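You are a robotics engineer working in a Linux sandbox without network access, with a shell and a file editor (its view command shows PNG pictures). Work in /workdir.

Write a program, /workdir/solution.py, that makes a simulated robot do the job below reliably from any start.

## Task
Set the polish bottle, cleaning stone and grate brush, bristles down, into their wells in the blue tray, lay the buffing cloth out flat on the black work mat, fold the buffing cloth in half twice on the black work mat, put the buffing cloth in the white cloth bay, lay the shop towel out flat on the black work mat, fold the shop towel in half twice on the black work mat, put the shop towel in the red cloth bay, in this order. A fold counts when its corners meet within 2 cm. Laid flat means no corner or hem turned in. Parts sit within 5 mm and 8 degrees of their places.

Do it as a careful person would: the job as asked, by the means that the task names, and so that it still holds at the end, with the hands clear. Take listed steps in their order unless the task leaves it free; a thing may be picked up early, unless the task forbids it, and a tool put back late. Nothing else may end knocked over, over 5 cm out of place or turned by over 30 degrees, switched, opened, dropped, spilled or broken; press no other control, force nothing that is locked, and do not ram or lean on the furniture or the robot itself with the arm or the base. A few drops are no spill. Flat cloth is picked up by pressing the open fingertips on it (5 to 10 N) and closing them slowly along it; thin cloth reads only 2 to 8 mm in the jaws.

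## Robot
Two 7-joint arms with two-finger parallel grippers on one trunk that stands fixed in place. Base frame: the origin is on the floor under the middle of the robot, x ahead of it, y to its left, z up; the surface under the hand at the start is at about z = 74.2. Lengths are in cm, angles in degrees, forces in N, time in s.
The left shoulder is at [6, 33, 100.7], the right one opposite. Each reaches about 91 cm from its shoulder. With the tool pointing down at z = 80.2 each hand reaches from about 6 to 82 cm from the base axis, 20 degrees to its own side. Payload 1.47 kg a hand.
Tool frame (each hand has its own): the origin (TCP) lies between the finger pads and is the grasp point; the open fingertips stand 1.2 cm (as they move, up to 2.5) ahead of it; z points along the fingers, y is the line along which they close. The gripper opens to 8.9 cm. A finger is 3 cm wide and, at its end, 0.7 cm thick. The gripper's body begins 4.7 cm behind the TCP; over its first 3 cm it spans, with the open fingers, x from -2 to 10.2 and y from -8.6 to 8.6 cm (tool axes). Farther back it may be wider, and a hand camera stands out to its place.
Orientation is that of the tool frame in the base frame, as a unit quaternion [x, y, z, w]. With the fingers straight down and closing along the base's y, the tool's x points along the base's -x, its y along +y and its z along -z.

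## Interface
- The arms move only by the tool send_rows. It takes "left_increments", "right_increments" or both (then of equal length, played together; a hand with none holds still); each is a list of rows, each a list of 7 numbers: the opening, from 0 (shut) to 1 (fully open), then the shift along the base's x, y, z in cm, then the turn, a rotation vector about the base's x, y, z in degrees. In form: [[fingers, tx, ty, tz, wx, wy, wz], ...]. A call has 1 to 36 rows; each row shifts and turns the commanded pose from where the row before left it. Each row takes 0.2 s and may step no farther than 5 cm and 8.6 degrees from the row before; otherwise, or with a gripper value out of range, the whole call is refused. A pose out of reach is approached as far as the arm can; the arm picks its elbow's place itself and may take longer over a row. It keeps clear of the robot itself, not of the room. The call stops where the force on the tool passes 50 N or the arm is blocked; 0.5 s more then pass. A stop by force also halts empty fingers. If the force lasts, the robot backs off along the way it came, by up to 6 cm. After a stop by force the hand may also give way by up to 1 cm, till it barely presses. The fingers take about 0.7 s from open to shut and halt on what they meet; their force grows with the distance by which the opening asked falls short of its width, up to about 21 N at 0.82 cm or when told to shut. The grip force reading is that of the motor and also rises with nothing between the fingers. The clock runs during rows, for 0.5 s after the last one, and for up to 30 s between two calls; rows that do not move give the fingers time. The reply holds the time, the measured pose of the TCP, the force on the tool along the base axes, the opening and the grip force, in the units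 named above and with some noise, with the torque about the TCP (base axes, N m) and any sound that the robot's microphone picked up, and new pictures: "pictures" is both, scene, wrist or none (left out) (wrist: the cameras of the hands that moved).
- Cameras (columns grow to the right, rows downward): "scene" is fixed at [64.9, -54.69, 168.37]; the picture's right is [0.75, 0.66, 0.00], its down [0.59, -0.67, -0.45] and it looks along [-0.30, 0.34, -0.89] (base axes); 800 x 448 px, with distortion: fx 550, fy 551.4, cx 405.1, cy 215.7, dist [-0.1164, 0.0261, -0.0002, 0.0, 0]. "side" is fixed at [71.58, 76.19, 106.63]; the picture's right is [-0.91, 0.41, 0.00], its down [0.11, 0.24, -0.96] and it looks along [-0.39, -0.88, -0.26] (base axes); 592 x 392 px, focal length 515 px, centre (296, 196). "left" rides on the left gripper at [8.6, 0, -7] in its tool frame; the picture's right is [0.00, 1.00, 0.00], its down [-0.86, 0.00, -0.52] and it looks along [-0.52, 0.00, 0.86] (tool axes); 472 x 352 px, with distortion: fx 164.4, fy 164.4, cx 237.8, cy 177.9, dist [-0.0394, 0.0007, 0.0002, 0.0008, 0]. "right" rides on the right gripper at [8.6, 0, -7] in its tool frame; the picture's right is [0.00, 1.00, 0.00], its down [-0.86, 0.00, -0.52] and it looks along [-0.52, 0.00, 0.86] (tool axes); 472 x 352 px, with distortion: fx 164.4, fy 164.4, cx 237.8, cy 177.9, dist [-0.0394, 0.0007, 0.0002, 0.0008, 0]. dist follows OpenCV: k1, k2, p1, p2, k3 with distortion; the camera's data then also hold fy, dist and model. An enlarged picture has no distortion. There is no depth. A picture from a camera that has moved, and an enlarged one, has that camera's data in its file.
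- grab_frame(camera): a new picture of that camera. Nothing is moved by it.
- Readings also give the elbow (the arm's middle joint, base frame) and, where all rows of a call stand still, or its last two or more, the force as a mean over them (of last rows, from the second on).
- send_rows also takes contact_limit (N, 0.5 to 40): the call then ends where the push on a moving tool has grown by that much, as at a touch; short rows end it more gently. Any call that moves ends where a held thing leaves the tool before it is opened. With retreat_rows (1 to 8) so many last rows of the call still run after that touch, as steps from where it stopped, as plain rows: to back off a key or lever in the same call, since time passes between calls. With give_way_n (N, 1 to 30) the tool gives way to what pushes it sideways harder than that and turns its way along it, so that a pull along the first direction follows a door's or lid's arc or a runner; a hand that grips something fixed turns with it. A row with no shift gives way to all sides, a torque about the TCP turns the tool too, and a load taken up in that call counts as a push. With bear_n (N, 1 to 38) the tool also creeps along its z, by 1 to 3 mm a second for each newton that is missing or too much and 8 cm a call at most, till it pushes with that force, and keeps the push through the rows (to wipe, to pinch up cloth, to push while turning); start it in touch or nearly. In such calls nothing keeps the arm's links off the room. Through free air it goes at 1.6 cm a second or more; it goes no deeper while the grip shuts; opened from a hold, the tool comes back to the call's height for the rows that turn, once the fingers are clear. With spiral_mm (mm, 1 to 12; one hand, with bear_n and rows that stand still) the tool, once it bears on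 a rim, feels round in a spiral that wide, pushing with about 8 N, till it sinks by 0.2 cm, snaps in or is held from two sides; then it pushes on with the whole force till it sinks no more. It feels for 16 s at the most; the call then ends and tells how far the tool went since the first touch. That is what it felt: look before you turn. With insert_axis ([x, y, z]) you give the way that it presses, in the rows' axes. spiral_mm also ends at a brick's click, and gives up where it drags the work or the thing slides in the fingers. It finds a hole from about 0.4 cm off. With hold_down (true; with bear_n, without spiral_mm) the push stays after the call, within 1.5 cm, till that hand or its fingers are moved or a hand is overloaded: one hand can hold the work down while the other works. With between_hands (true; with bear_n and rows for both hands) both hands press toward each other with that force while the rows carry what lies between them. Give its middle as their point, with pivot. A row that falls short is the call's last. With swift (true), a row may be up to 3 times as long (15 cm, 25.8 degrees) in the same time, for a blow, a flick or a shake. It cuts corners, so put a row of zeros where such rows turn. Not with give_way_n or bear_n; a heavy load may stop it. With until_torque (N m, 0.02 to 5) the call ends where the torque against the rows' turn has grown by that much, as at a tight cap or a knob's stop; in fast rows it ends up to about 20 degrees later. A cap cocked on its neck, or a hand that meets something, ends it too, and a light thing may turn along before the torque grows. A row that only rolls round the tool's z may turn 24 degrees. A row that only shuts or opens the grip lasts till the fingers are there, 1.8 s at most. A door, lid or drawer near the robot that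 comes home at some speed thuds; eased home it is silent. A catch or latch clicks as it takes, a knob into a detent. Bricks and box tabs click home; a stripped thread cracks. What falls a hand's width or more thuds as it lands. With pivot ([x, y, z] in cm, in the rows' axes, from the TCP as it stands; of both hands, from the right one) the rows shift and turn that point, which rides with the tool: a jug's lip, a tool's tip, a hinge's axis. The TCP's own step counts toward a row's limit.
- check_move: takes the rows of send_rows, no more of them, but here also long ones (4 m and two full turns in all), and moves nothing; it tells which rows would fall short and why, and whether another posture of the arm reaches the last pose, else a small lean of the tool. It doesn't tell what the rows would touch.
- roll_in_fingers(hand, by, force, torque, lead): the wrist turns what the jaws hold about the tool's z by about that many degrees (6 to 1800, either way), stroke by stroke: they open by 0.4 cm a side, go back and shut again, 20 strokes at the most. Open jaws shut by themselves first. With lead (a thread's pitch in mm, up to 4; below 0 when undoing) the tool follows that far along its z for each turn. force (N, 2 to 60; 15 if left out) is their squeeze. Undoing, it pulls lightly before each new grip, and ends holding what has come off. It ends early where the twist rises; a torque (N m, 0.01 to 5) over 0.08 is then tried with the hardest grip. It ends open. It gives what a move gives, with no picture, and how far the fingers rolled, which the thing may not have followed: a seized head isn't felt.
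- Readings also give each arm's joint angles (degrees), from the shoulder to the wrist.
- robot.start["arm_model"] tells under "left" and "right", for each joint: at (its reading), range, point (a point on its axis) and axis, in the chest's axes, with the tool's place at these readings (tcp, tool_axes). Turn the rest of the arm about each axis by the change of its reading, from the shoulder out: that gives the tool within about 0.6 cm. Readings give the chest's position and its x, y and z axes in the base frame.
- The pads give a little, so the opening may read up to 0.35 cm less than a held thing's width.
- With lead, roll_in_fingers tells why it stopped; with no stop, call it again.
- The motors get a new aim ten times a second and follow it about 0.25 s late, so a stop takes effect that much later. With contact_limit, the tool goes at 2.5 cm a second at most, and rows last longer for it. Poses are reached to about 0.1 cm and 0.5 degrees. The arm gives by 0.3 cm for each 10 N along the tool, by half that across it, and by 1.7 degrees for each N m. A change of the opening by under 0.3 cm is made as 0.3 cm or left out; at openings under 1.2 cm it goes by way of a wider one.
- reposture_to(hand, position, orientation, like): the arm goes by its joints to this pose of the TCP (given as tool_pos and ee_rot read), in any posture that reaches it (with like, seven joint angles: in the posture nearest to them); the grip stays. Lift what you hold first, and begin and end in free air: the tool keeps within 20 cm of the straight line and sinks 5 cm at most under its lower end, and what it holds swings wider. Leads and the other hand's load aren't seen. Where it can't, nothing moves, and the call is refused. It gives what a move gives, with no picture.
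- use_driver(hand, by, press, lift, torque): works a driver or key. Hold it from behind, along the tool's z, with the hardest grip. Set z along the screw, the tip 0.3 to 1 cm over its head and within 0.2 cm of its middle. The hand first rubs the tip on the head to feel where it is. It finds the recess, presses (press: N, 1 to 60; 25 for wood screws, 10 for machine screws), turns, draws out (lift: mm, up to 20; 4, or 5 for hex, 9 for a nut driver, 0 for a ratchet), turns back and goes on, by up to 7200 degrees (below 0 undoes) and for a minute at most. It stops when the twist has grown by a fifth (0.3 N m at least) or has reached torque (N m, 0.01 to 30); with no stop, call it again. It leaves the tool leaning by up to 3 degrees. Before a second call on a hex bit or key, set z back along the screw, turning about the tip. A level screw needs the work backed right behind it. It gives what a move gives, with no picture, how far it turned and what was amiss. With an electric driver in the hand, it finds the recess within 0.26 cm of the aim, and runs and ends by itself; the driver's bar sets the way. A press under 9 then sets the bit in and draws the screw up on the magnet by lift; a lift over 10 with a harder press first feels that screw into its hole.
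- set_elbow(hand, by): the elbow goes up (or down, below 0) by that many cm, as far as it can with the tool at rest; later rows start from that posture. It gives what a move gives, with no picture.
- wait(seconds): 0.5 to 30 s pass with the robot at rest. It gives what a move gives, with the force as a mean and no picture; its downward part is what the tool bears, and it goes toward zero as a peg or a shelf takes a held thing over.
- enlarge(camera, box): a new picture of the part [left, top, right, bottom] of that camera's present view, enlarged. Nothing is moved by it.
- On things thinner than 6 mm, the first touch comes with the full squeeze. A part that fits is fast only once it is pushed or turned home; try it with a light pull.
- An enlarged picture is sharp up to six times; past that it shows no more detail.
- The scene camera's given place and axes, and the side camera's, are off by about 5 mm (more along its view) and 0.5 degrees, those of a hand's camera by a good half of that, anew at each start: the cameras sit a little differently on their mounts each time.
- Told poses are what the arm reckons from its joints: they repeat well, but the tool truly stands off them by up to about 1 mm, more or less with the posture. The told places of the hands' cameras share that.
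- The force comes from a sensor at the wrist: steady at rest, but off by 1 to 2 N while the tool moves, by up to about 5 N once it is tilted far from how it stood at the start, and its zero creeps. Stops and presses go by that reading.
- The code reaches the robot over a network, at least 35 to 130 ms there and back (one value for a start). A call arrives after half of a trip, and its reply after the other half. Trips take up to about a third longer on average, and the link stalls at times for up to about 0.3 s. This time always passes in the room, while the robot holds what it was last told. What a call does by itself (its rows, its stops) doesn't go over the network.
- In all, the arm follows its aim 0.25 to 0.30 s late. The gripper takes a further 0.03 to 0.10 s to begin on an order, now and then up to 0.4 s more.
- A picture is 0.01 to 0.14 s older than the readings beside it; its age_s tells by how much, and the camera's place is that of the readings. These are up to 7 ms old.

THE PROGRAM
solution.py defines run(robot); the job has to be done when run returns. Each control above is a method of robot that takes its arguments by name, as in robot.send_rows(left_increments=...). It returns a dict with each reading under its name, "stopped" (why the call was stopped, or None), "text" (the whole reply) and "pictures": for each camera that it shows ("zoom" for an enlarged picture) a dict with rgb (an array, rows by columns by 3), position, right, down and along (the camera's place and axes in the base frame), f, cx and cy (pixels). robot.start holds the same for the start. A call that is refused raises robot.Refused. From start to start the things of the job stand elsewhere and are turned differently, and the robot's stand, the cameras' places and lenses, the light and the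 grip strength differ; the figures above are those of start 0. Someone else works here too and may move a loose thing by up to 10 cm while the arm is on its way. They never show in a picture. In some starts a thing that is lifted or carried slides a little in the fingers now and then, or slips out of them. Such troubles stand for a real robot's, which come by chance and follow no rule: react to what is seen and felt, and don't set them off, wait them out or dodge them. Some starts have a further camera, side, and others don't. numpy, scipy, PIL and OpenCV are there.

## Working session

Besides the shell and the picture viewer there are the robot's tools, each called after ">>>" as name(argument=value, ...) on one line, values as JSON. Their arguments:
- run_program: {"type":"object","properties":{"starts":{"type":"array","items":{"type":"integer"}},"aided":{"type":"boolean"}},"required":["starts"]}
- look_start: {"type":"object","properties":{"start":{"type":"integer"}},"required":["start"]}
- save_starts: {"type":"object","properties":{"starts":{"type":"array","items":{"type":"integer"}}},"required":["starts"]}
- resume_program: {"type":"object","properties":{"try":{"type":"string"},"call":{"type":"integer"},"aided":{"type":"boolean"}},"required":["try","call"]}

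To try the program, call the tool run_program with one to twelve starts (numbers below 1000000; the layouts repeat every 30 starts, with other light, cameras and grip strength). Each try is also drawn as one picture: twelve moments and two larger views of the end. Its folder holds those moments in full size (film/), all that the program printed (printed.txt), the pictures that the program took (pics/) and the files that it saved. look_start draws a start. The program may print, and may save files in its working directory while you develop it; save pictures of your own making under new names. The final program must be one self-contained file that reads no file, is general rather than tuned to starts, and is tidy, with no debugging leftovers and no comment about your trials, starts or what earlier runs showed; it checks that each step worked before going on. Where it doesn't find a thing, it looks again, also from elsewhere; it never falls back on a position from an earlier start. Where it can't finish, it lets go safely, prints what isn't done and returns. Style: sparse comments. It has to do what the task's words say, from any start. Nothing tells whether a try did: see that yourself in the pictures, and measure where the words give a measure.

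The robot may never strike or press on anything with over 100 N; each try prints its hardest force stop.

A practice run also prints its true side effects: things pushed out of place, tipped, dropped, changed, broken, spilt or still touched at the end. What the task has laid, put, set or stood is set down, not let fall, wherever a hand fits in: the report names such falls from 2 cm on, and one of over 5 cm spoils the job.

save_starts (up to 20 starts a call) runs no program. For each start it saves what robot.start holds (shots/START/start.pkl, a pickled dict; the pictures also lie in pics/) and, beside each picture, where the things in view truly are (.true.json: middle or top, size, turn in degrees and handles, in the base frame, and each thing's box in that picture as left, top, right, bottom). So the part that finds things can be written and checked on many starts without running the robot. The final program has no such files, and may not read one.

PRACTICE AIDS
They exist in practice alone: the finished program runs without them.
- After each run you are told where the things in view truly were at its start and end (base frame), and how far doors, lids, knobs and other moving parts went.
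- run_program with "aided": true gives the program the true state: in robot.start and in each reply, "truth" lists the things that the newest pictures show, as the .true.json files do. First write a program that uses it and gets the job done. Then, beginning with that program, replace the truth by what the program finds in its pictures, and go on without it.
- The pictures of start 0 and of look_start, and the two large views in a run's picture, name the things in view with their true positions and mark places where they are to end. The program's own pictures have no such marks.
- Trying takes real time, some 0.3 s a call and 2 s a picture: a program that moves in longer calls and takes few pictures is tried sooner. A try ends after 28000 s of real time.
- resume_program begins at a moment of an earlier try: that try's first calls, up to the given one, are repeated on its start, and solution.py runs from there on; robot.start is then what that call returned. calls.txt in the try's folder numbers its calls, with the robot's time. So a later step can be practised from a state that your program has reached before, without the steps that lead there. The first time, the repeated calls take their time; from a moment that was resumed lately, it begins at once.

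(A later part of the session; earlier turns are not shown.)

```bash
cd /workdir; ls; wc -l src/*; cat src/p0_head.py src/p1_vision.py
```

```text
dev
pics
runs
shots
solution.py
src
start0
view
   44 src/p0_head.py
  270 src/p1_vision.py
   46 src/p2_things.py
  151 src/p3_body.py
  335 src/p4_parts.py
  114 src/p5_sheets.py
  495 src/p6_cloth.py
   20 src/p9_run.py
 1475 total
"""Packs the grill care kit: three parts into their wells, two cloths folded twice into their bays."""
from collections import Counter

import cv2
import numpy as np
from scipy.spatial.transform import Rotation

HANDS = ('left', 'right')
TABLE, MAT, STRIP, WELL_FLOOR, TRAY_TOP = 74.0, 74.2, 76.35, 74.4, 77.0
UP = np.array([0., 0., 1.])


class Trouble(Exception):
    """A step could not be done."""


def vec(*v):
    return np.hstack(v).astype(float)


def norm(v):
    return float(np.linalg.norm(v))


def unit(v):
    return np.asarray(v, float) / max(norm(v), 1e-9)


def bearing(v):
    return float(np.degrees(np.arctan2(v[1], v[0])))


def toward(angle):
    return vec(np.cos(np.radians(angle)), np.sin(np.radians(angle)))


def turn(*rotvec):
    return Rotation.from_rotvec(vec(*rotvec), degrees=True).as_matrix()


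def wrap(angle, period=360):
    return (angle + period / 2) % period - period / 2


# ---------------------------------------------------------------- pictures

class Mount:
    """What is learnt about one camera: its offset from the told place, and its colour cast."""

    def __init__(self):
        self.offset = np.zeros(6)
        self.white = None


class View:
    def __init__(self, picture, mount, opening=None):
        self.mount, self.opening = mount, opening
        self.told_axes = np.array([picture[k] for k in ('right', 'down', 'along')], float)
        self.told_place = vec(picture['position'])
        self.focal = vec(picture['f'], picture.get('fy') or picture['f'])
        self.centre = vec(picture['cx'], picture['cy']) - .5
        self.dist = picture.get('dist')
        self.rgb = cv2.GaussianBlur(np.asarray(picture['rgb'], np.float32)[..., :3], (0, 0), .6) + 4
        if mount.white is None:
            mount.white = self.neutral()
        self.rgb /= mount.white

    @property
    def place(self):
        return self.told_place + self.mount.offset[:3] @ self.told_axes

    @property
    def axes(self):
        return turn(self.mount.offset[3:]) @ self.told_axes

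    def neutral(self):
        """The cast of the grey table and the black mat, which fill most of the work area."""
        rgb, seen = self.plan(Grid((25, -45), (70, 45), 1), TABLE)
        tint = np.log(rgb[seen] / rgb[seen][:, 1:2])
        mode = vec(.1, 0, -.1)
        for radius in (.4, .25, .15, .1, .1):
            near = np.linalg.norm(tint - mode, axis=1) < radius
            mode = np.median(tint[near], axis=0) if near.any() else mode
        return np.exp(mode).astype(np.float32)

    def project(self, points):
        """Pixels of these points, and whether they are in view and clear of the own hand."""
        q = (np.asarray(points, float) - self.place) @ self.axes.T
        depth = np.maximum(q[..., 2], 1e-3)
        x, y = np.clip(q[..., 0] / depth, -2, 2), np.clip(q[..., 1] / depth, -2, 2)
        seen = q[..., 2] > 1
        if self.opening is not None:
            gap = (self.opening / 2 - .2) / 13
            seen &= (y < .08 + .08 * (self.opening / 8.9) ** 3) | ((np.abs(x) < gap) & (y < .6))
        if self.dist is not None:
            k1, k2, p1, p2, k3 = self.dist
            r2 = x * x + y * y
            k = 1 + r2 * (k1 + r2 * (k2 + r2 * k3))
            x, y = x * k + 2 * p1 * x * y + p2 * (r2 + 2 * x * x), y * k + p1 * (r2 + 2 * y * y) + 2 * p2 * x * y
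        uv = np.stack([x, y], -1) * self.focal + self.centre
        seen &= ((uv > 1) & (uv < vec(self.rgb.shape[1::-1]) - 2)).all(-1)
        return uv, seen

    def sample(self, uv):
        return cv2.remap(self.rgb, uv.astype(np.float32), None, cv2.INTER_LINEAR, borderMode=cv2.BORDER_REPLICATE)

    def plan(self, grid, z):
        """The picture as seen from straight above, true for things at height z."""
        uv, seen = self.project(np.dstack([grid.xy, np.full(grid.shape, z)]))
        return self.sample(uv), seen


class Grid:
    """Cells over the table; rows run along x, columns along y."""

    def __init__(self, low, high, cell):
        self.low, self.cell = vec(low), cell
        self.xy = np.dstack(np.meshgrid(*(np.arange(a, b, cell) for a, b in zip(low, high)), indexing='ij'))
        self.shape = self.xy.shape[:2]


def ramp(v, a, b):
    return np.clip((v - a) / (b - a), 0, 1)


def colour(name, rgb):
    """How surely each pixel has that colour, from 0 to 1, whatever its brightness."""
    red, blue = np.log(rgb[..., 0] / rgb[..., 1]), np.log(rgb[..., 2] / rgb[..., 1])
    if name == 'red':
        return ramp(red, .5, .7)
    if name == 'blue':
        return ramp(blue - red, .3, .5)
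    if name == 'tan':
        return ramp(red, .06, .12) * ramp(red, .5, .4) * ramp(blue, -.15, -.25) * ramp(blue, -.85, -.7)
    if name == 'yellow':
        return ramp(blue, -.45, -.68) * ramp(red, -.1, 0)
    if name == 'green':
        return ramp(red + blue, -.18, -.38) * ramp(red, -.02, -.12) * ramp(blue, .05, -.05)
    return ramp(np.hypot(red, blue), .25, .12)


# ---------------------------------------------------------------- rigid things

def rectangle(length, width, centre=(0, 0)):
    return np.array([[1, 1], [-1, 1], [-1, -1], [1, -1]]) * vec(length, width) / 2 + centre


def circle(radius, centre=(0, 0), sides=16):
    return np.array([toward(a) for a in np.arange(sides) * 360 / sides]) * radius + centre


def layers(*rings):
    return np.vstack([np.c_[ring, np.full(len(ring), z)] for ring, z in rings])


def box_faces(*size):
    square = layers((rectangle(1, 1), .5))
    return [np.roll(square * (1, 1, side), k, 1) * size for k in range(3) for side in (1, -1)]


class Pose:
    def __init__(self, place, axes):
        self.place, self.axes = vec(place), np.asarray(axes, float)

    def apply(self, points):
        return points @ self.axes.T + self.place

    def moved(self, step):
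        return Pose(self.place + step[:3], turn(step[3:]) @ self.axes)


class Model:
    """A thing as convex solids, seen by their silhouettes, as faces of a box, and as flat rings that are dark inside."""

    def __init__(self, solids=(), rings=(), faces=(), spacing=.35):
        self.solids, self.rings, self.faces, self.spacing = solids, rings, faces, spacing

    def outline(self, view, pose, floor=0):
        """Points on the visible edges, their outward directions in the picture, and whether the outside is brighter."""
        eye = (view.place - pose.place) @ pose.axes
        loops = [(ring, 1, None) for ring in self.rings]
        loops += [(face, 0, None) for face in self.faces if unit(eye - face.mean(0)) @ unit(face.mean(0)) > .15]
        hulls = []
        for solid in self.solids:
            uv = view.project(pose.apply(solid))[0].astype(np.float32)
            order = cv2.convexHull(uv, returnPoints=False)[:, 0]
            loops.append((solid[order], 0, list(hulls)))
            hulls.append(uv[order])
        out = []
        for loop, sign, covers in loops:
            loop = np.vstack([loop, loop[:1]])
            along = np.r_[0, np.cumsum(np.linalg.norm(np.diff(loop, axis=0), axis=1))]
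            marks = np.arange(self.spacing / 2, along[-1], self.spacing)
            points, ahead = (np.stack([np.interp(marks + d, along, c) for c in loop.T], 1) for d in (0, .02))
            uv, seen = view.project(pose.apply(points))
            normal = (view.project(pose.apply(ahead))[0] - uv)[:, ::-1] * (1, -1)
            normal /= np.maximum(np.linalg.norm(normal, axis=1, keepdims=True), 1e-9)
            normal *= np.sign(((uv - uv.mean(0)) * normal).sum())
            for cover in covers or ():
                seen &= np.array([cv2.pointPolygonTest(cover, tuple(p), True) < -1 for p in uv.tolist()])
            above = pose.apply(points)[:, 2] > floor
            seen &= above
            out.append((points[seen], normal[seen], np.full(seen.sum(), sign), above.sum()))
        points, normals, signs, counts = zip(*out)
        return np.vstack(points), np.vstack(normals), np.hstack(signs), sum(counts)


def find_edges(view, uv, normals, signs, reach):
    """Offsets, in pixels along the normals, to the nearest clear edges, and how clear they are."""
    steps = np.arange(-np.ceil(2 * reach) - 2, np.ceil(2 * reach) + 3) / 2
    lines = uv[:, None] + steps[None, :, None] * normals[:, None]
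    profile = sum(view.sample(lines + k * normals[:, None, ::-1] * (1, -1)) for k in (-1.5, 0, 1.5))
    level = cv2.blur(profile.mean(-1), (13, 1))[:, 1:-1]
    slope = (profile[:, 2:] - profile[:, :-2]) / level[..., None]
    steps = steps[1:-1]
    signs = signs[:, None]
    strength = np.where(signs == 0, np.sqrt((slope ** 2).mean(-1)), np.maximum(signs * slope.mean(-1), 0))
    before, here, after = strength[:, :-2], strength[:, 1:-1], strength[:, 2:]
    merit = np.tanh(here / .08) * np.exp(-.7 * (steps[1:-1] / reach) ** 2) * ((here >= before) & (here > after))
    rows, best = np.arange(len(uv)), merit.argmax(1)
    a, b, c = before[rows, best], here[rows, best], after[rows, best]
    offsets = steps[1:-1][best] + np.clip((a - c) / np.minimum(2 * (a - 2 * b + c), -1e-9), -.5, .5) / 2
    return offsets, np.tanh((b / .035) ** 2) * (merit[rows, best] > 0)


ON_TABLE = vec(3, 3, .001, .001, .001, 30)
HELD_STILL = np.full(6, .001)
MOUNT_PLAY = vec(.3, .3, .3, .3, .3, .3)


def fit(views, model, pose, freedom=ON_TABLE, reaches=(.7, .4, .25, .15), mount=None, floor=0):
    """Draws a pose, and a camera's offset if its mount is given, onto the edges; also tells the share of edges met."""
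    spread = vec(freedom, MOUNT_PLAY if mount else [])
    state = vec(np.zeros(6), mount.offset if mount else [])

    def pixels(view, points, state):
        if mount:
            mount.offset = state[6:]
        return view.project(pose.moved(state[:6]).apply(points))[0]

    met = 0
    for reach in reaches:
        slopes, gaps, weights, scales, wanted = [], [], [], [], 0
        for view in views:
            points, normals, signs, count = model.outline(view, pose.moved(state[:6]), floor)
            if len(points) <= .2 * count:
                continue
            wanted += max(len(points), .7 * count)
            scale = max(reach * view.focal[0] / norm(pose.place - view.place), 1.5)
            uv = pixels(view, points, state)
            gap, weight = find_edges(view, uv, normals, signs, scale)
            slopes.append(np.stack([((pixels(view, points, state + d) - uv) * normals).sum(1) / .01
                                    for d in np.eye(len(state)) * .01], 1))
            pixels(view, points, state)
            gaps.append(gap), weights.append(weight), scales.append(np.full(len(gap), scale / 2))
        if not wanted:
            return pose, 0
        slopes, gaps, weights, scales = np.vstack(slopes), np.hstack(gaps), np.hstack(weights), np.hstack(scales)
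        step = np.zeros(len(state))
        for _ in range(5):
            w = weights / (1 + ((gaps - slopes @ step) / scales) ** 2) ** 2
            step = np.linalg.solve(slopes.T * w @ slopes + np.diag(spread ** -2.), slopes.T @ (w * gaps) - state / spread ** 2)
        state = state + step
        hits = weights * np.exp(-((gaps - slopes @ step) / scales) ** 2 / 2)
        facing = np.stack([(slopes[:, :2] @ toward(a)) ** 2 for a in range(0, 180, 10)]) / ((slopes[:, :2] ** 2).sum(1) + 1e-9)
        met = (hits.sum() + (facing @ hits / (facing.sum(1) + 1e-9)).min() * len(hits)) / 2 / wanted
        if mount:
            mount.offset = state[6:]
    return pose.moved(state[:6]), float(met)


def search(views, grid, z, rings, patches, angles, count=3):
    """The likeliest places and turns of a flat figure at height z: rings show as edges, patches by their colour."""
    plans = [view.plan(grid, z) for view in views]
    share = np.array([seen for _, seen in plans], np.float32)
    share /= np.maximum(share.sum(0), 1)
    edges, tints = np.zeros((18,) + grid.shape, np.float32), {name: 0 for _, name in patches}
    for (rgb, _), weight in zip(plans, share):
        dx, dy = np.gradient(cv2.GaussianBlur(np.log(rgb), (0, 0), .8) / grid.cell, axis=(0, 1))
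        power = (dx ** 2 + dy ** 2).mean(-1) + 1e-6
        clear = np.tanh(power / .012)
        crest = clear * weight * power / cv2.dilate(power, np.ones((3, 3)))
        for k, (c, s) in enumerate(map(toward, np.arange(18) * 10.)):
            edges[k] += crest * (((dx * c + dy * s) ** 2).mean(-1) / power) ** 3
        for name in tints:
            tints[name] += weight * colour(name, rgb) * (1 - clear if name == 'grey' else 1)
    half = int(max(np.abs(shape).max() * 1.2 for shape in list(rings) + [p for p, _ in patches]) / grid.cell) + 3

    def mean_over(image, shape, filled):
        kernel = np.zeros((2 * half + 1,) * 2, np.uint8)
        corners = np.round((shape[:, ::-1] / grid.cell + half) * 16).astype(np.int32)
        if filled:
            cv2.fillPoly(kernel, [corners], 255, cv2.LINE_AA, 4)
        else:
            cv2.polylines(kernel, [corners], False, 255, 1, cv2.LINE_AA, 4)
        return cv2.filter2D(image, -1, kernel / np.float32(kernel.sum()), borderType=cv2.BORDER_CONSTANT)

    best, best_angle = np.full(grid.shape, -np.inf), np.zeros(grid.shape)
    for angle in angles:
        spin = turn(0, 0, angle)[:2, :2].T
        sides = [np.array([a, b]) for ring in rings for a, b in zip(ring @ spin, np.roll(ring @ spin, 1, 0))]
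        score = np.mean([np.log(mean_over(edges[round(bearing(s[1] - s[0]) / 10 + 9) % 18], s, False) + .05) for s in sides], 0)
        for shape, name in patches:
            score += np.log(mean_over(tints[name], shape @ spin, True) + .05)
        best_angle[score > best] = angle
        best = np.maximum(best, score)
    found = []
    for _ in range(count):
        at = np.unravel_index(best.argmax(), grid.shape)
        found.append((grid.xy[at], best_angle[at], float(np.exp(best[at]))))
        best[np.linalg.norm(grid.xy - grid.xy[at], axis=-1) < 2] = -np.inf
    return found
```

```bash
cd /workdir; cat src/p2_things.py
```

```text
class Part:
    """A part's own frame lies in its middle, x along its length, z up when it stands as it should."""

    def __init__(self, name, size, well, model, tint, grip_height):
        self.name, self.size, self.well, self.model = name, vec(size), vec(well), model
        self.tint, self.grip_height = tint, grip_height

    def resting(self, xy, angle, lie, floor=MAT):
        axes = turn(0, 0, angle) @ turn(LIES[lie])
        return Pose(vec(xy, floor + np.abs(axes[2]) @ self.size / 2), axes)


LIES = {'upright': (0, 0, 0), 'side': (90, 0, 0), 'end': (0, 90, 0), 'back': (180, 0, 0)}
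BOTTLE = Part('polish bottle', (3.8, 3.8, 11.9), (-12.78, 9.58), Model([
    layers((circle(1.15), 4.25), (circle(1.15), 5.95)),
    layers((circle(1.75), -5.95), (circle(1.9), -5.7), (circle(1.9), 2.7), (circle(1.7), 3.5), (circle(1.1), 4.2))]), 'blue', 7.6)
STONE = Part('cleaning stone', (7.1, 3.1, 4.2), (-4.08, 9.58), Model(faces=box_faces(7.05, 3.05, 4.2)), 'grey', 4.2)
BRUSH = Part('grate brush', (14.1, 2.9, 3.8), (9.42, 9.58), Model([
    layers((rectangle(14.1, 2.2), -.3), (rectangle(14.1, 2.9), .1), (rectangle(14.1, 2.9), 1.5), (rectangle(14.1, 2.2), 1.9))]), 'tan', 4.2)
PARTS = (BOTTLE, STONE, BRUSH)
WELL_RIMS = [circle(1.97, BOTTLE.well, 24), rectangle(7.27, 3.3, STONE.well), rectangle(14.3, 3.1, BRUSH.well)]
WELLS = Model(rings=[layers((rim, 0)) for rim in WELL_RIMS])
TRAY_RIM = rectangle(36.4, 25.2)
TRAY_HULL = layers((TRAY_RIM, TABLE - STRIP), (TRAY_RIM, 0), (rectangle(36.4, 18.8, (0, -3.2)), TRAY_TOP - STRIP))
MAT_RIM = rectangle(36, 33.6)
WORK_MAT = Model(rings=[layers((MAT_RIM, 0))], spacing=1)
WHITE_BAY, RED_BAY, BAY_SIZE = vec(-9, -3.2), vec(9, -3.2), vec(17.6, 18)


def figures(part):
    """For each way a part can lie: its height above the floor, edges and colours as seen from above, and the turns to try."""
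    half, whole = np.arange(0, 180, 7.5), np.arange(0, 360, 7.5)
    if part is BOTTLE:
        cap = rectangle(1.3, 1.6, (5.1, 0))
        return {'upright': (11.9, [circle(1.15, sides=6)], [(circle(.8), 'blue')], [0]),
                'end': (2.2, [rectangle(9.6, 3.9, (-1.15, 0))], [(cap, 'blue'), (rectangle(1, 1.6, (3.1, 0)), 'white')], whole)}
    if part is STONE:
        return {lie: (z, [rectangle(a, b)], [(rectangle(a - 1.4, b - 1.4), 'grey')], half)
                for lie, (a, b, z) in {'upright': (7.1, 3.1, 4.2), 'side': (7.1, 4.2, 3.1), 'end': (4.2, 3.1, 7.1)}.items()}
    block = rectangle(14.1, 2.2, (0, -.8))
    return {'upright': (3.6, [rectangle(14.1, 2.9)], [(rectangle(13, 2), 'tan')], half),
            'side': (2.6, [block], [(rectangle(13, 1.4, (0, -.8)), 'tan')], whole),
            'back': (2, [rectangle(14.1, 2.9)], [(rectangle(13, 2.9), 'tan')], half),
            'end': (14.1, [rectangle(2.2, 2.9, (.8, 0))], [(rectangle(1.6, 2.2, (.8, 0)), 'tan')], whole)}
```

```bash
cd /workdir; cat src/p3_body.py src/p4_parts.py
```

```text
# ---------------------------------------------------------------- the arms

SHOULDER = {'left': vec(6, 33), 'right': vec(6, -33)}
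SIDE = {'left': 1, 'right': -1}
FULL_WIDTH = 8.9
FINGERS_DOWN = np.diag([-1., 1., -1.])


def tool_axes(yaw, lean=(0, 0)):
    """Yaw 0 has the camera toward the robot; lean is the level vector, in degrees, along which the fingers point."""
    return turn(lean[1], -lean[0], 0) @ turn(0, 0, yaw) @ FINGERS_DOWN


def finger_reach(width):
    """How far the fingertips stand ahead of the TCP."""
    return np.sqrt(5.4 ** 2 - (max(width - 1.9, 0) / 2) ** 2) - 2.88


def spare_reach(hand, place):
    """How much farther the upright tool could go from its shoulder."""
    return np.sqrt(72.3 ** 2 - max(place[2] - 77, 0) ** 2) - norm(place[:2] - SHOULDER[hand])


def reaching_lean(hand, place):
    return unit(place[:2] - SHOULDER[hand]) * np.clip((1 - spare_reach(hand, place)) / .38, 0, 35)


def wrist_yaw(hand, place, yaw, period=360, near=None):
    """The yaw, among those that differ by the period, that the wrist reaches best."""
    middle = bearing(place[:2] - SHOULDER[hand]) + SIDE[hand] * 172
    options = [yaw + k * period for k in range(-12, 13)]
    allowed = [a for a in options if abs(a - middle) < 168] or [min(options, key=lambda a: abs(a - middle))]
    return min(allowed, key=lambda a: abs(a - (middle if near is None else near)))


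class Body:
    def __init__(self, robot):
        self.robot, self.now = robot, robot.start
        self.width = {h: self.opening(h) if self.opening(h) > 5 else 0 for h in HANDS}
        self.mounts = {h: Mount() for h in HANDS}

    def place(self, hand):
        return vec(self.now[hand + '_tool_pos'])

    def axes(self, hand):
        return Rotation.from_quat(self.now[hand + '_ee_rot']).as_matrix()

    def opening(self, hand):
        return self.now[hand + '_opening']

    def force(self, hand):
        return vec(self.now[hand + '_ft_force'])

    def lean(self, hand):
        z = self.axes(hand)[:, 2]
        return unit(z[:2]) * np.degrees(np.arctan2(norm(z[:2]), -z[2]))

    def yaw(self, hand):
        lean = self.lean(hand)
        yaw = bearing(-turn(-lean[1], lean[0], 0) @ self.axes(hand)[:, 0])
        wound = bearing(self.place(hand)[:2] - SHOULDER[hand]) + SIDE[hand] * (171 + self.now[hand + '_joint angles'][6])
        return wound + wrap(yaw - wound)

    def call(self, control, **arguments):
        try:
            self.now = getattr(self.robot, control)(**arguments)
        except self.robot.Refused as refusal:
            raise Trouble(f'{control} was refused: {refusal}')
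        return self.now

    def call_camera(self, control, hand, **arguments):
        return next(iter(getattr(self.robot, control)(camera=hand, **arguments)['pictures'].values()))

    def look(self, hand):
        return View(self.call_camera('grab_frame', hand), self.mounts[hand], self.opening(hand))

    def plan(self, paths, step, spin):
        """Rows for each hand's stations, which may give: to, by, z, yaw, lean, width and the least number of rows."""
        at = {h: dict(to=self.place(h), yaw=self.yaw(h), lean=self.lean(h), width=self.width[h]) for h in paths}
        rows = {h: [] for h in paths}
        for index in range(max(map(len, paths.values()))):
            goal, count = {}, 1
            for h, path in paths.items():
                station = path[index] if index < len(path) else {}
                g = goal[h] = {key: station.get(key, value) for key, value in at[h].items()}
                g['to'], g['lean'] = vec(g['to']) + station.get('by', 0), vec(g['lean'])
                g['to'][2] = station.get('z', g['to'][2])
                swing = abs(g['yaw'] - at[h]['yaw']) + norm(g['lean'] - at[h]['lean'])
                count = max(count, station.get('rows', 1), int(np.ceil(max(norm(g['to'] - at[h]['to']) / step, swing / spin) - .02)))
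            for h, g in goal.items():
                poses = [{key: value + (g[key] - value) * k / count for key, value in at[h].items()} for k in range(count + 1)]
                for a, b in zip(poses, poses[1:]):
                    twist = Rotation.from_matrix(tool_axes(b['yaw'], b['lean']) @ tool_axes(a['yaw'], a['lean']).T)
                    rows[h].append(vec(np.clip(b['width'] / FULL_WIDTH, 0, 1), b['to'] - a['to'], twist.as_rotvec(degrees=True)).tolist())
            at = goal
        return rows, at

    def move(self, paths, step=4.5, spin=8.2, may_empty=False, **options):
        """Moves the hands together; tells whether a touch ended it, and raises Trouble for any other early end."""
        rows, goal = self.plan(paths, step, spin)
        for first in range(0, max(map(len, rows.values())), 36):
            self.call('send_rows', **{h + '_increments': r[first:first + 36] for h, r in rows.items()}, **options)
            self.width.update({h: r[first:first + 36][-1][0] * FULL_WIDTH for h, r in rows.items()})
            stop = self.now['stopped']
            if stop and 'as much as was asked' in stop:
                return True
            if stop and may_empty and 'left the tool' in stop:
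                return False
            if stop:
                raise Trouble(stop)
        free = slice(2) if 'bear_n' in options else slice(3)
        if any(norm((self.place(h) - g['to'])[free]) > 1.2 for h, g in goal.items()):
            raise Trouble('a hand fell short of its place')
        return False

    def go(self, hand, *stations, **options):
        return self.move({hand: stations}, **options)

    def raise_elbow(self, hand, play=35):
        """Brings the arm back into the upright plane through its hand: clear of the walls and of its joints' ends."""
        share = 1
        for _ in range(6):
            joints = vec(self.now[hand + '_joint angles'])
            if abs(joints[2]) < play and abs(joints[4]) < min(play, 15):
                return
            upright = vec(bearing(self.place(hand)[:2] - SHOULDER[hand]), joints[1] * np.cos(np.radians(joints[2])), 0, joints[3], 0, joints[5:])
            try:
                self.call('reposture_to', hand=hand, position=self.place(hand).tolist(), orientation=self.now[hand + '_ee_rot'],
                          like=(joints + share * (upright - joints)).tolist())
                if share == 1:
                    return
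                share = 1
            except Trouble:
                share /= 2

    def fly(self, goals, height=92):
        """Takes empty hands, over everything on the table, to their goals: a place and a yaw each."""
        paths = {}
        for h, (place, yaw) in goals.items():
            here, there = self.place(h), vec(place[:2], max(place[2], height))
            rise = vec(here[:2], max(here[2], height))
            paths[h] = [dict(to=rise, lean=reaching_lean(h, rise)), dict(to=there, yaw=yaw, lean=reaching_lean(h, there))]
            if place[2] < height:
                paths[h].append(dict(to=place, lean=reaching_lean(h, place)))
        if all(self.place(h)[2] > height - .5 for h in goals):
            paths = {h: path[1:] for h, path in paths.items()}
        self.move(paths)
        for h in goals:
            self.raise_elbow(h)


# ---------------------------------------------------------------- the tray and the parts

NUDGES = .15 * np.array([(0, 0), (1, 0), (-1, 0), (0, 1), (0, -1), (2, 0), (-2, 0), (1, 1), (-1, -1), (1, -1), (-1, 1), (0, 2), (0, -2)])


class Bench(Body):
    def __init__(self, robot):
        super().__init__(robot)
        self.tray = self.mat = None
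        self.seated, self.loose = [], {}

    def in_tray(self, xy, z=STRIP):
        return vec(self.tray.apply(vec(xy, 0))[:2], z)

    def park(self, hand):
        place = vec(42, 38, 98) if hand == 'left' else vec(58, self.tray.place[1] + 3, 94)
        self.fly({hand: (place, SIDE[hand] * 180)})

    def survey(self):
        """Finds the tray and the mat, and from the tray's wells the true place of the right hand's camera."""
        here = self.place('right')
        self.move({'left': [dict(to=vec(42, 38, 100), width=FULL_WIDTH)],
                   'right': [dict(to=vec(max(here[0], 46), max(here[1], -20), 102), width=FULL_WIDTH)]})
        for hand in HANDS:
            self.raise_elbow(hand)
        for spot in (None, (48, -16), (56, -12), (44, -22)):
            views = self.overview(spot, (-90,), 102) if spot else [self.look('right')]
            guesses = self.tray_guesses(views)
            if guesses and self.calibrate_right(guesses[0], views):
                break
        else:
            raise Trouble('the tray is not clearly seen')
        around = self.in_tray((0, 31))[:2]
        for yaw in (-90, -230, -150):
            views = self.overview(around, (yaw,))
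            xy, angle, _ = search(views, Grid(around - 36, around + 36, .4), MAT, [MAT_RIM], [], np.arange(-9, 10, 3), 1)[0]
            self.mat, met = fit(views, WORK_MAT, Pose(vec(xy, MAT), turn(0, 0, angle)), reaches=(1.5, .7, .3))
            if met > .35:
                self.loose = {part: self.candidates(part, views)[0][1] for part in PARTS}
                return views
        raise Trouble('the mat is not clearly seen')

    def calibrate_right(self, guess, views):
        self.tray, mount, fits = guess, self.mounts['right'], []
        for yaw in sorted((-255, -180, -90), key=lambda a: abs(a - self.yaw('right'))):
            self.fly({'right': (self.in_tray((3, 9.5), 96) if yaw == -180 else self.in_tray((2, 11), 92), yaw)})
            views = views + [self.look('right')]
        for guess in self.tray_guesses(views):
            for shift in (0, 1.2, -1.2):
                mount.offset = np.zeros(6)
                fits.append((*fit(views, WELLS, guess.moved(vec(shift, np.zeros(5))), reaches=(.9, .6, .4, .25, .15), mount=mount), mount.offset))
        self.tray, met, offset = max(fits, key=lambda f: f[1], default=(guess, 0, 0))
        mount.offset = offset if met > .65 else np.zeros(6)
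        return met > .65

    def tray_guesses(self, views):
        """Likely poses of the tray, sought round its red bay."""
        grid = Grid((10, -75), (95, 10), .25)
        red = np.any([seen & (colour('red', rgb) > .5) for rgb, seen in (view.plan(grid, MAT) for view in views)], axis=0)
        count, _, stats, centres = cv2.connectedComponentsWithStats(np.uint8(red))
        if count < 2 or stats[1:, 4].max() * grid.cell ** 2 < 50:
            return []
        around = grid.low + centres[1 + stats[1:, 4].argmax()][::-1] * grid.cell - RED_BAY
        patches = [(rectangle(34, 5.5, (0, 9.6)), 'blue'), (rectangle(15, 15, RED_BAY), 'red')]
        found = search(views, Grid(around - 30, around + 30, .25), STRIP + .2, [TRAY_RIM], patches, np.arange(-21, 22, 3))
        return [Pose(vec(xy, STRIP), turn(0, 0, angle)) for xy, angle, _ in found]

    def overview(self, centre, yaws, height=103):
        views = []
        for yaw in yaws:
            self.fly({'right': (vec(max(centre[0] + 4, 47), centre[1], height), yaw)})
            views.append(self.look('right'))
        return views

    def refit_tray(self, busy=None):
        """Follows the tray, which may have been shifted, by its outline and by the wells that are surely empty."""
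        model = Model([TRAY_HULL], [ring for ring, part in zip(WELLS.rings, PARTS) if part not in self.seated + [busy]], spacing=.5)
        self.make_way('right')
        for rise in (0, 5):
            views = []
            for xy, z, yaw in (((4, 6), 96, -90), ((4, 11), 94, -180)):
                self.fly({'right': (self.in_tray(vec(xy) + rise, z + rise), yaw)})
                views.append(self.look('right'))
            fits = [fit(views, model, pose, reaches=(1, .6, .4, .25, .15)) for pose in [self.tray] + self.tray_guesses(views)]
            tray, met = max(fits, key=lambda f: f[1])
            if met > .5:
                self.tray = tray if np.abs(tray.apply(TRAY_HULL) - self.tray.apply(TRAY_HULL)).max() > .2 else self.tray
                return views
        raise Trouble('the tray is not clearly seen')

    def candidates(self, part, views):
        """Ways the part may be lying, the likeliest first."""
        grid, found = Grid(self.mat.place[:2] - (26, 46), self.mat.place[:2] + (36, 34), .25), []
        for lie, (z, rings, patches, angles) in figures(part).items():
            for xy, angle, score in search(views, grid, MAT + z, rings, patches, angles):
                pose, met = fit(views, part.model, part.resting(xy, angle, lie))
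                found.append((met * score * (1 if lie == 'upright' else .9), pose, lie))
        return sorted(found, key=lambda f: -f[0])

    def grip_yaw(self, hand, part, pose, lie):
        """The yaw for a grip across the part from above that best clears the bottle in its well."""
        if part is BOTTLE and lie == 'upright':
            return wrist_yaw(hand, pose.place, 180)
        length = max(pose.axes.T * part.size[:, None], key=lambda a: norm(a[:2]))
        options = {wrist_yaw(hand, pose.place, bearing(length) + a) for a in (0, 180)}

        def cost(yaw):
            x, y, _ = (self.in_tray(BOTTLE.well) - pose.place) @ tool_axes(yaw)
            gap = max(-x - 4, x - 11.5, abs(y) - 7.5) if BOTTLE in self.seated else 9
            return abs(yaw - SIDE[hand] * 180) + 200 * max(4 - gap, 0)
        return min(options, key=cost)

    def hand_for(self, place):
        spare = {h: spare_reach(h, place) for h in HANDS}
        return 'left' if spare['right'] < min(.5, spare['left'] - 2) else 'right'

    def approach(self, part, pose, lie):
        """Hovers over the supposed part, at last closely, and returns the hand and the pose seen from there, or None."""
        hand = self.hand_for(pose.place)
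        self.make_way(hand)
        top, views = 2 * pose.place[2] - MAT, []
        for height in (max(top + 6, 91), top + 5):
            self.fly({hand: (vec(pose.place[:2], height), self.grip_yaw(hand, part, pose, lie))}, min(height, 91))
            views.append(self.look(hand))
            if self.tray_gap(pose.place) < 1:
                pose, met = fit(views, part.model, pose, vec(3, 3, 2, 8, 8, 30), (1.2, .7, .4, .25, .15), floor=STRIP + .3)
            else:
                pose, met = fit(views[-1:], part.model, pose)
            if met < .55:
                return None
            if top + 5 > 90:
                break
        return hand, pose

    def make_way(self, hand):
        other = HANDS[hand == 'left']
        if SIDE[other] * (self.place(other)[1] - (34 if other == 'left' else self.tray.place[1] + 6)) < 0:
            self.park(other)
        if hand == 'left':
            self.calibrate_left()

    def calibrate_left(self):
        mount, views = self.mounts['left'], []
        if mount.offset.any():
            return
        for yaw, z in ((180, 103), (270, 98)):
            self.fly({'left': (vec(self.mat.place[:2] + (0, 8), z), yaw)})
            views.append(self.look('left'))
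        fit(views, WORK_MAT, self.mat, HELD_STILL, (1.2, .8, .5, .3), mount)

    def locate(self, part, views):
        """Finds the part, starting from these views, and ends with a hand hovering over it."""
        mat = self.mat.place[:2]
        spots = [(mat, (-90, -230)), (mat + (12, 0), (-180,)), (mat + (0, -22), (-180, -90), 96), (mat + (0, 14), (-90,))]
        for spot in [None] + spots:
            if spot:
                self.make_way('right')
                views = self.overview(*spot)
            for _ in range(3):
                found = self.candidates(part, views) if views else []
                if not found or found[0][0] < .15:
                    break
                seen = self.approach(part, *found[0][1:])
                if seen:
                    return seen + found[0][2:]
                hand = self.hand_for(found[0][1].place)
                self.fly({hand: (vec(self.place(hand)[:2], 98), self.yaw(hand))})
                views = [self.look(hand)]
        raise Trouble(f'the {part.name} is not to be found')

    def take(self, hand, place, yaw, width, lean=(0, 0)):
        back = -tool_axes(yaw, lean)[:, 2]
        clear = np.clip(self.place(hand)[2] - place[2] - .5, 3, 7)
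        over = dict(to=place + back * clear, yaw=yaw, lean=lean, width=min(width + 2.2, FULL_WIDTH), rows=2)
        self.go(hand, *([dict(over, z=self.place(hand)[2])] if norm(lean) > 3 else []), over)
        if self.go(hand, dict(to=place), contact_limit=6):
            raise Trouble('the fingers met something on the way down')
        self.go(hand, dict(width=0, rows=4), dict(rows=2))
        self.check_hold(hand, width)

    def check_hold(self, hand, width):
        if abs(self.opening(hand) - width + .05) > .4:
            raise Trouble('the part is not in the fingers')

    def set_down(self, hand, height):
        """Lowers what the hand holds till it rests, as it should at this height of the TCP, and lets go."""
        for limit in (3, 4, 6):
            self.go(hand, dict(z=height - 1.2), contact_limit=limit, may_empty=True)
            if self.place(hand)[2] < height + 1 or self.opening(hand) < 1.5:
                break
        self.let_go(hand)

    def let_go(self, hand):
        self.go(hand, dict(width=min(self.opening(hand) + 1.2, FULL_WIDTH), rows=2), dict(rows=2), may_empty=True)
        self.go(hand, dict(by=-5 * self.axes(hand)[:, 2]))

    def clearance(self, part, start, end):
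        """How far the way from start to end keeps from the other loose parts."""
        gaps = [99]
        for other, pose in self.loose.items():
            if other is not part and other not in self.seated:
                length = max(pose.axes.T * other.size[:, None], key=lambda a: norm(a[:2]))[:2]
                spine = pose.place[:2] + np.linspace(-.4, .4, 5)[:, None] * length
                gaps.append(np.linalg.norm(np.linspace(start[:2], end[:2], 30)[:, None] - spine, axis=-1).min() - 1.9)
        return min(gaps)

    def free_spot(self, part):
        spots = [vec(x, self.mat.place[1] + y) for x in np.arange(44, min(self.mat.place[0] + 13, 59), 2) for y in range(-6, 11, 2)]
        return max(spots, key=lambda s: min(self.clearance(part, s - (12, 4), s + (7, 2)), 9) - abs(s[0] - 49) / 4 - abs(s[1] + 2) / 8)

    def insert(self, part, pose):
        hand, width = 'right', part.size[1]
        place = vec(pose.place[:2], pose.place[2] - part.size[2] / 2 + part.grip_height)
        self.take(hand, place, self.grip_yaw(hand, part, pose, 'upright'), width)
        upright = dict(yaw=bearing(self.tray.axes[:, 0]) - 180, lean=(0, 0))
        off_centre = (place - self.place(hand)) @ self.axes(hand)[:, 0]
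        well = self.in_tray(part.well - (off_centre, 0), part.grip_height + STRIP + 2.6)
        beside = self.in_tray(part.well + (0, 7 + part.size[0] / 5), well[2])
        is_clear = self.clearance(part, place, beside) > part.size[0] / 2 + 1.5 and self.tray_gap(place) > part.size[0] / 2
        high = part.grip_height + MAT + 4.9
        self.go(hand, dict(z=high - 2.4 * is_clear), step=2)
        self.check_hold(hand, width)
        self.go(hand, dict(upright, to=beside, z=high - 2.4 * is_clear), dict(to=beside, rows=2), dict(to=well), dict(rows=2), step=2.2)
        self.check_hold(hand, width)
        if not self.sink(hand, well, upright, part.grip_height):
            self.go(hand, dict(z=high + 2), dict(to=beside, z=high + 2), dict(to=vec(self.free_spot(part), high)), step=2.2)
            self.set_down(hand, part.grip_height + MAT)
            raise Trouble('the part did not sink into its well')
        self.let_go(hand)

    def sink(self, hand, well, upright, grip_height):
        """Lowers the held part into its well, trying a little to each side where it meets the rim."""
        rim, home = grip_height + STRIP, grip_height + WELL_FLOOR
        if self.go(hand, dict(upright, to=well, z=rim + .5, rows=5), contact_limit=3):
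            return False
        for nudge in NUDGES:
            spot = well + self.tray.axes @ vec(nudge, 0)
            self.go(hand, dict(z=rim + .4), dict(upright, to=spot, z=rim + .4, rows=2))
            self.go(hand, dict(upright, to=spot, z=home - .8, rows=12), contact_limit=3)
            if self.place(hand)[2] < rim - .6:
                if self.place(hand)[2] > home + .25:
                    self.go(hand, dict(rows=5), bear_n=6)
                return True
        return False

    def tray_gap(self, place):
        return (np.abs((place - self.tray.place) @ self.tray.axes)[:2] - TRAY_RIM[0]).max()

    def is_seated(self, part):
        views = self.refit_tray(part)
        home = part.resting(self.in_tray(part.well)[:2], bearing(self.tray.axes[:, 0]), 'upright', WELL_FLOOR)
        fits = [fit(views, part.model, home, vec(1, 1, rise, 3, 3, 3), (.5, .3, .2, .15), floor=STRIP + .3) for rise in (1, .01)]
        pose, met = max(fits, key=lambda f: f[1])
        top = views[0].sample(views[0].project(pose.apply(layers((circle(.6), part.size[2] / 2))))[0][None])
        is_home = norm(pose.place - home.place) < (.95 if part is BOTTLE else .42) and pose.axes[2, 2] > .99
        return met > .6 and is_home and colour(part.tint, top).mean() > .5

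    def shift(self, hand, part, pose, lie, spin):
        """Carries the part, as it lies, to a free spot and turns it there."""
        yaw = self.grip_yaw(hand, part, pose, lie)
        spot = self.free_spot(part)
        yaw = min((yaw, wrist_yaw(hand, pose.place, yaw + 180)), key=lambda a: abs(a + spin - wrist_yaw(hand, spot, 180)))
        tall = np.abs(pose.axes[2]) @ part.size
        grip = max(min(tall * .62, tall - 2), tall - 4, 2.8)
        place = vec(pose.place[:2], pose.place[2] - tall / 2 + grip)
        lean = reaching_lean(hand, place)
        width = np.abs(tool_axes(yaw)[:, 1] @ pose.axes) @ part.size if part is not BOTTLE else part.size[1]
        self.fly({hand: (vec(place[:2], max(place[2] + 7, 88)), yaw)}, 88)
        self.take(hand, place, yaw, width, lean)
        along = toward(yaw + spin) * (lean @ toward(yaw))
        high = max(place[2] + 1, grip + MAT + 4.9)
        self.go(hand, dict(z=high, lean=reaching_lean(hand, vec(place[:2], high))), dict(to=vec(spot, high), yaw=wrist_yaw(hand, spot, yaw + spin), lean=along), step=2.2)
        self.check_hold(hand, width)
        self.set_down(hand, grip + MAT)

    def rearrange(self, hand, part, pose, lie):
        """One step toward having the part upright within the right hand's reach: a shift, or a quarter tumble."""
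        if lie == 'upright':
            return self.shift(hand, part, pose, lie, 0)
        rising = 2 if abs(pose.axes[2, 2]) < .5 and (part is not BRUSH or lie == 'end') else 0
        tall, wide = np.abs(pose.axes[2]) @ part.size, part.size[rising]
        leans = vec(62, -28) if tall < wide else vec(-28, 62)
        out = unit(pose.place[:2] - SHOULDER['right'])
        up = pose.axes[:, rising]
        if (part is STONE or rising == 0) and up[:2] @ out * leans[0] > 0:
            up = -up
        spin = wrap(bearing(-out * leans[0]) - bearing(up))
        if abs(spin) > 25 or norm(self.free_spot(part) - pose.place[:2]) > 5 or pose.place[2] - tall / 2 > MAT + .5:
            return self.shift(hand, part, pose, lie, spin)
        out = -unit(up[:2]) * np.sign(leans[0])
        first, last = max(tall / 2, 2.7), max(wide / 2, 2.7)
        place = pose.place + (first - tall / 2) * UP + (last - wide / 2) * up
        yaw = wrist_yaw('right', place, bearing(out) + 180)
        width = np.abs(np.cross(up, UP) @ pose.axes) @ part.size if part is not BOTTLE else part.size[1]
        self.take('right', place, yaw, width, out * leans[0])
        self.go('right', dict(z=MAT + np.hypot(first, last) + 1.2), dict(lean=out * leans[1]), step=2, spin=6)
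        self.check_hold('right', width)
        self.set_down('right', last + MAT)

    def back_off(self):
        """Sets down whatever a hand still holds and lifts both hands clear."""
        for hand in HANDS * 2:
            try:
                if self.width[hand] < .1 and self.opening(hand) > 1.5:
                    self.set_down(hand, MAT + 3)
                here = vec(self.place(hand)[:2], max(self.place(hand)[2], 96))
                if self.width[hand] < FULL_WIDTH or self.place(hand)[2] < 95:
                    self.go(hand, dict(z=max(self.place(hand)[2], 86), width=max(self.width[hand], 3)),
                            dict(to=here, lean=reaching_lean(hand, here)), dict(width=FULL_WIDTH))
            except Trouble as trouble:
                print(f'While backing off: {trouble}')

    def stow(self, part, views):
        for attempt in range(12):
            try:
                hand, pose, lie = self.locate(part, views)
                self.loose[part] = pose
                if lie == 'upright' and norm((pose.place - self.in_tray(part.well))[:2]) < 1 and self.is_seated(part):
                    break
                if lie != 'upright' or hand != 'right' or spare_reach(hand, pose.place) < .5 or self.tray_gap(pose.place) < 1:
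                    self.rearrange(hand, part, pose, lie)
                    self.back_off()
                else:
                    self.insert(part, pose)
                    if self.is_seated(part):
                        break
            except Trouble as trouble:
                print(f'{part.name}: {trouble}')
                self.back_off()
                self.refit_tray(part)
            views = [self.look('right')]
        else:
            raise Trouble(f'the {part.name} is not in its well')
        self.seated.append(part)
```

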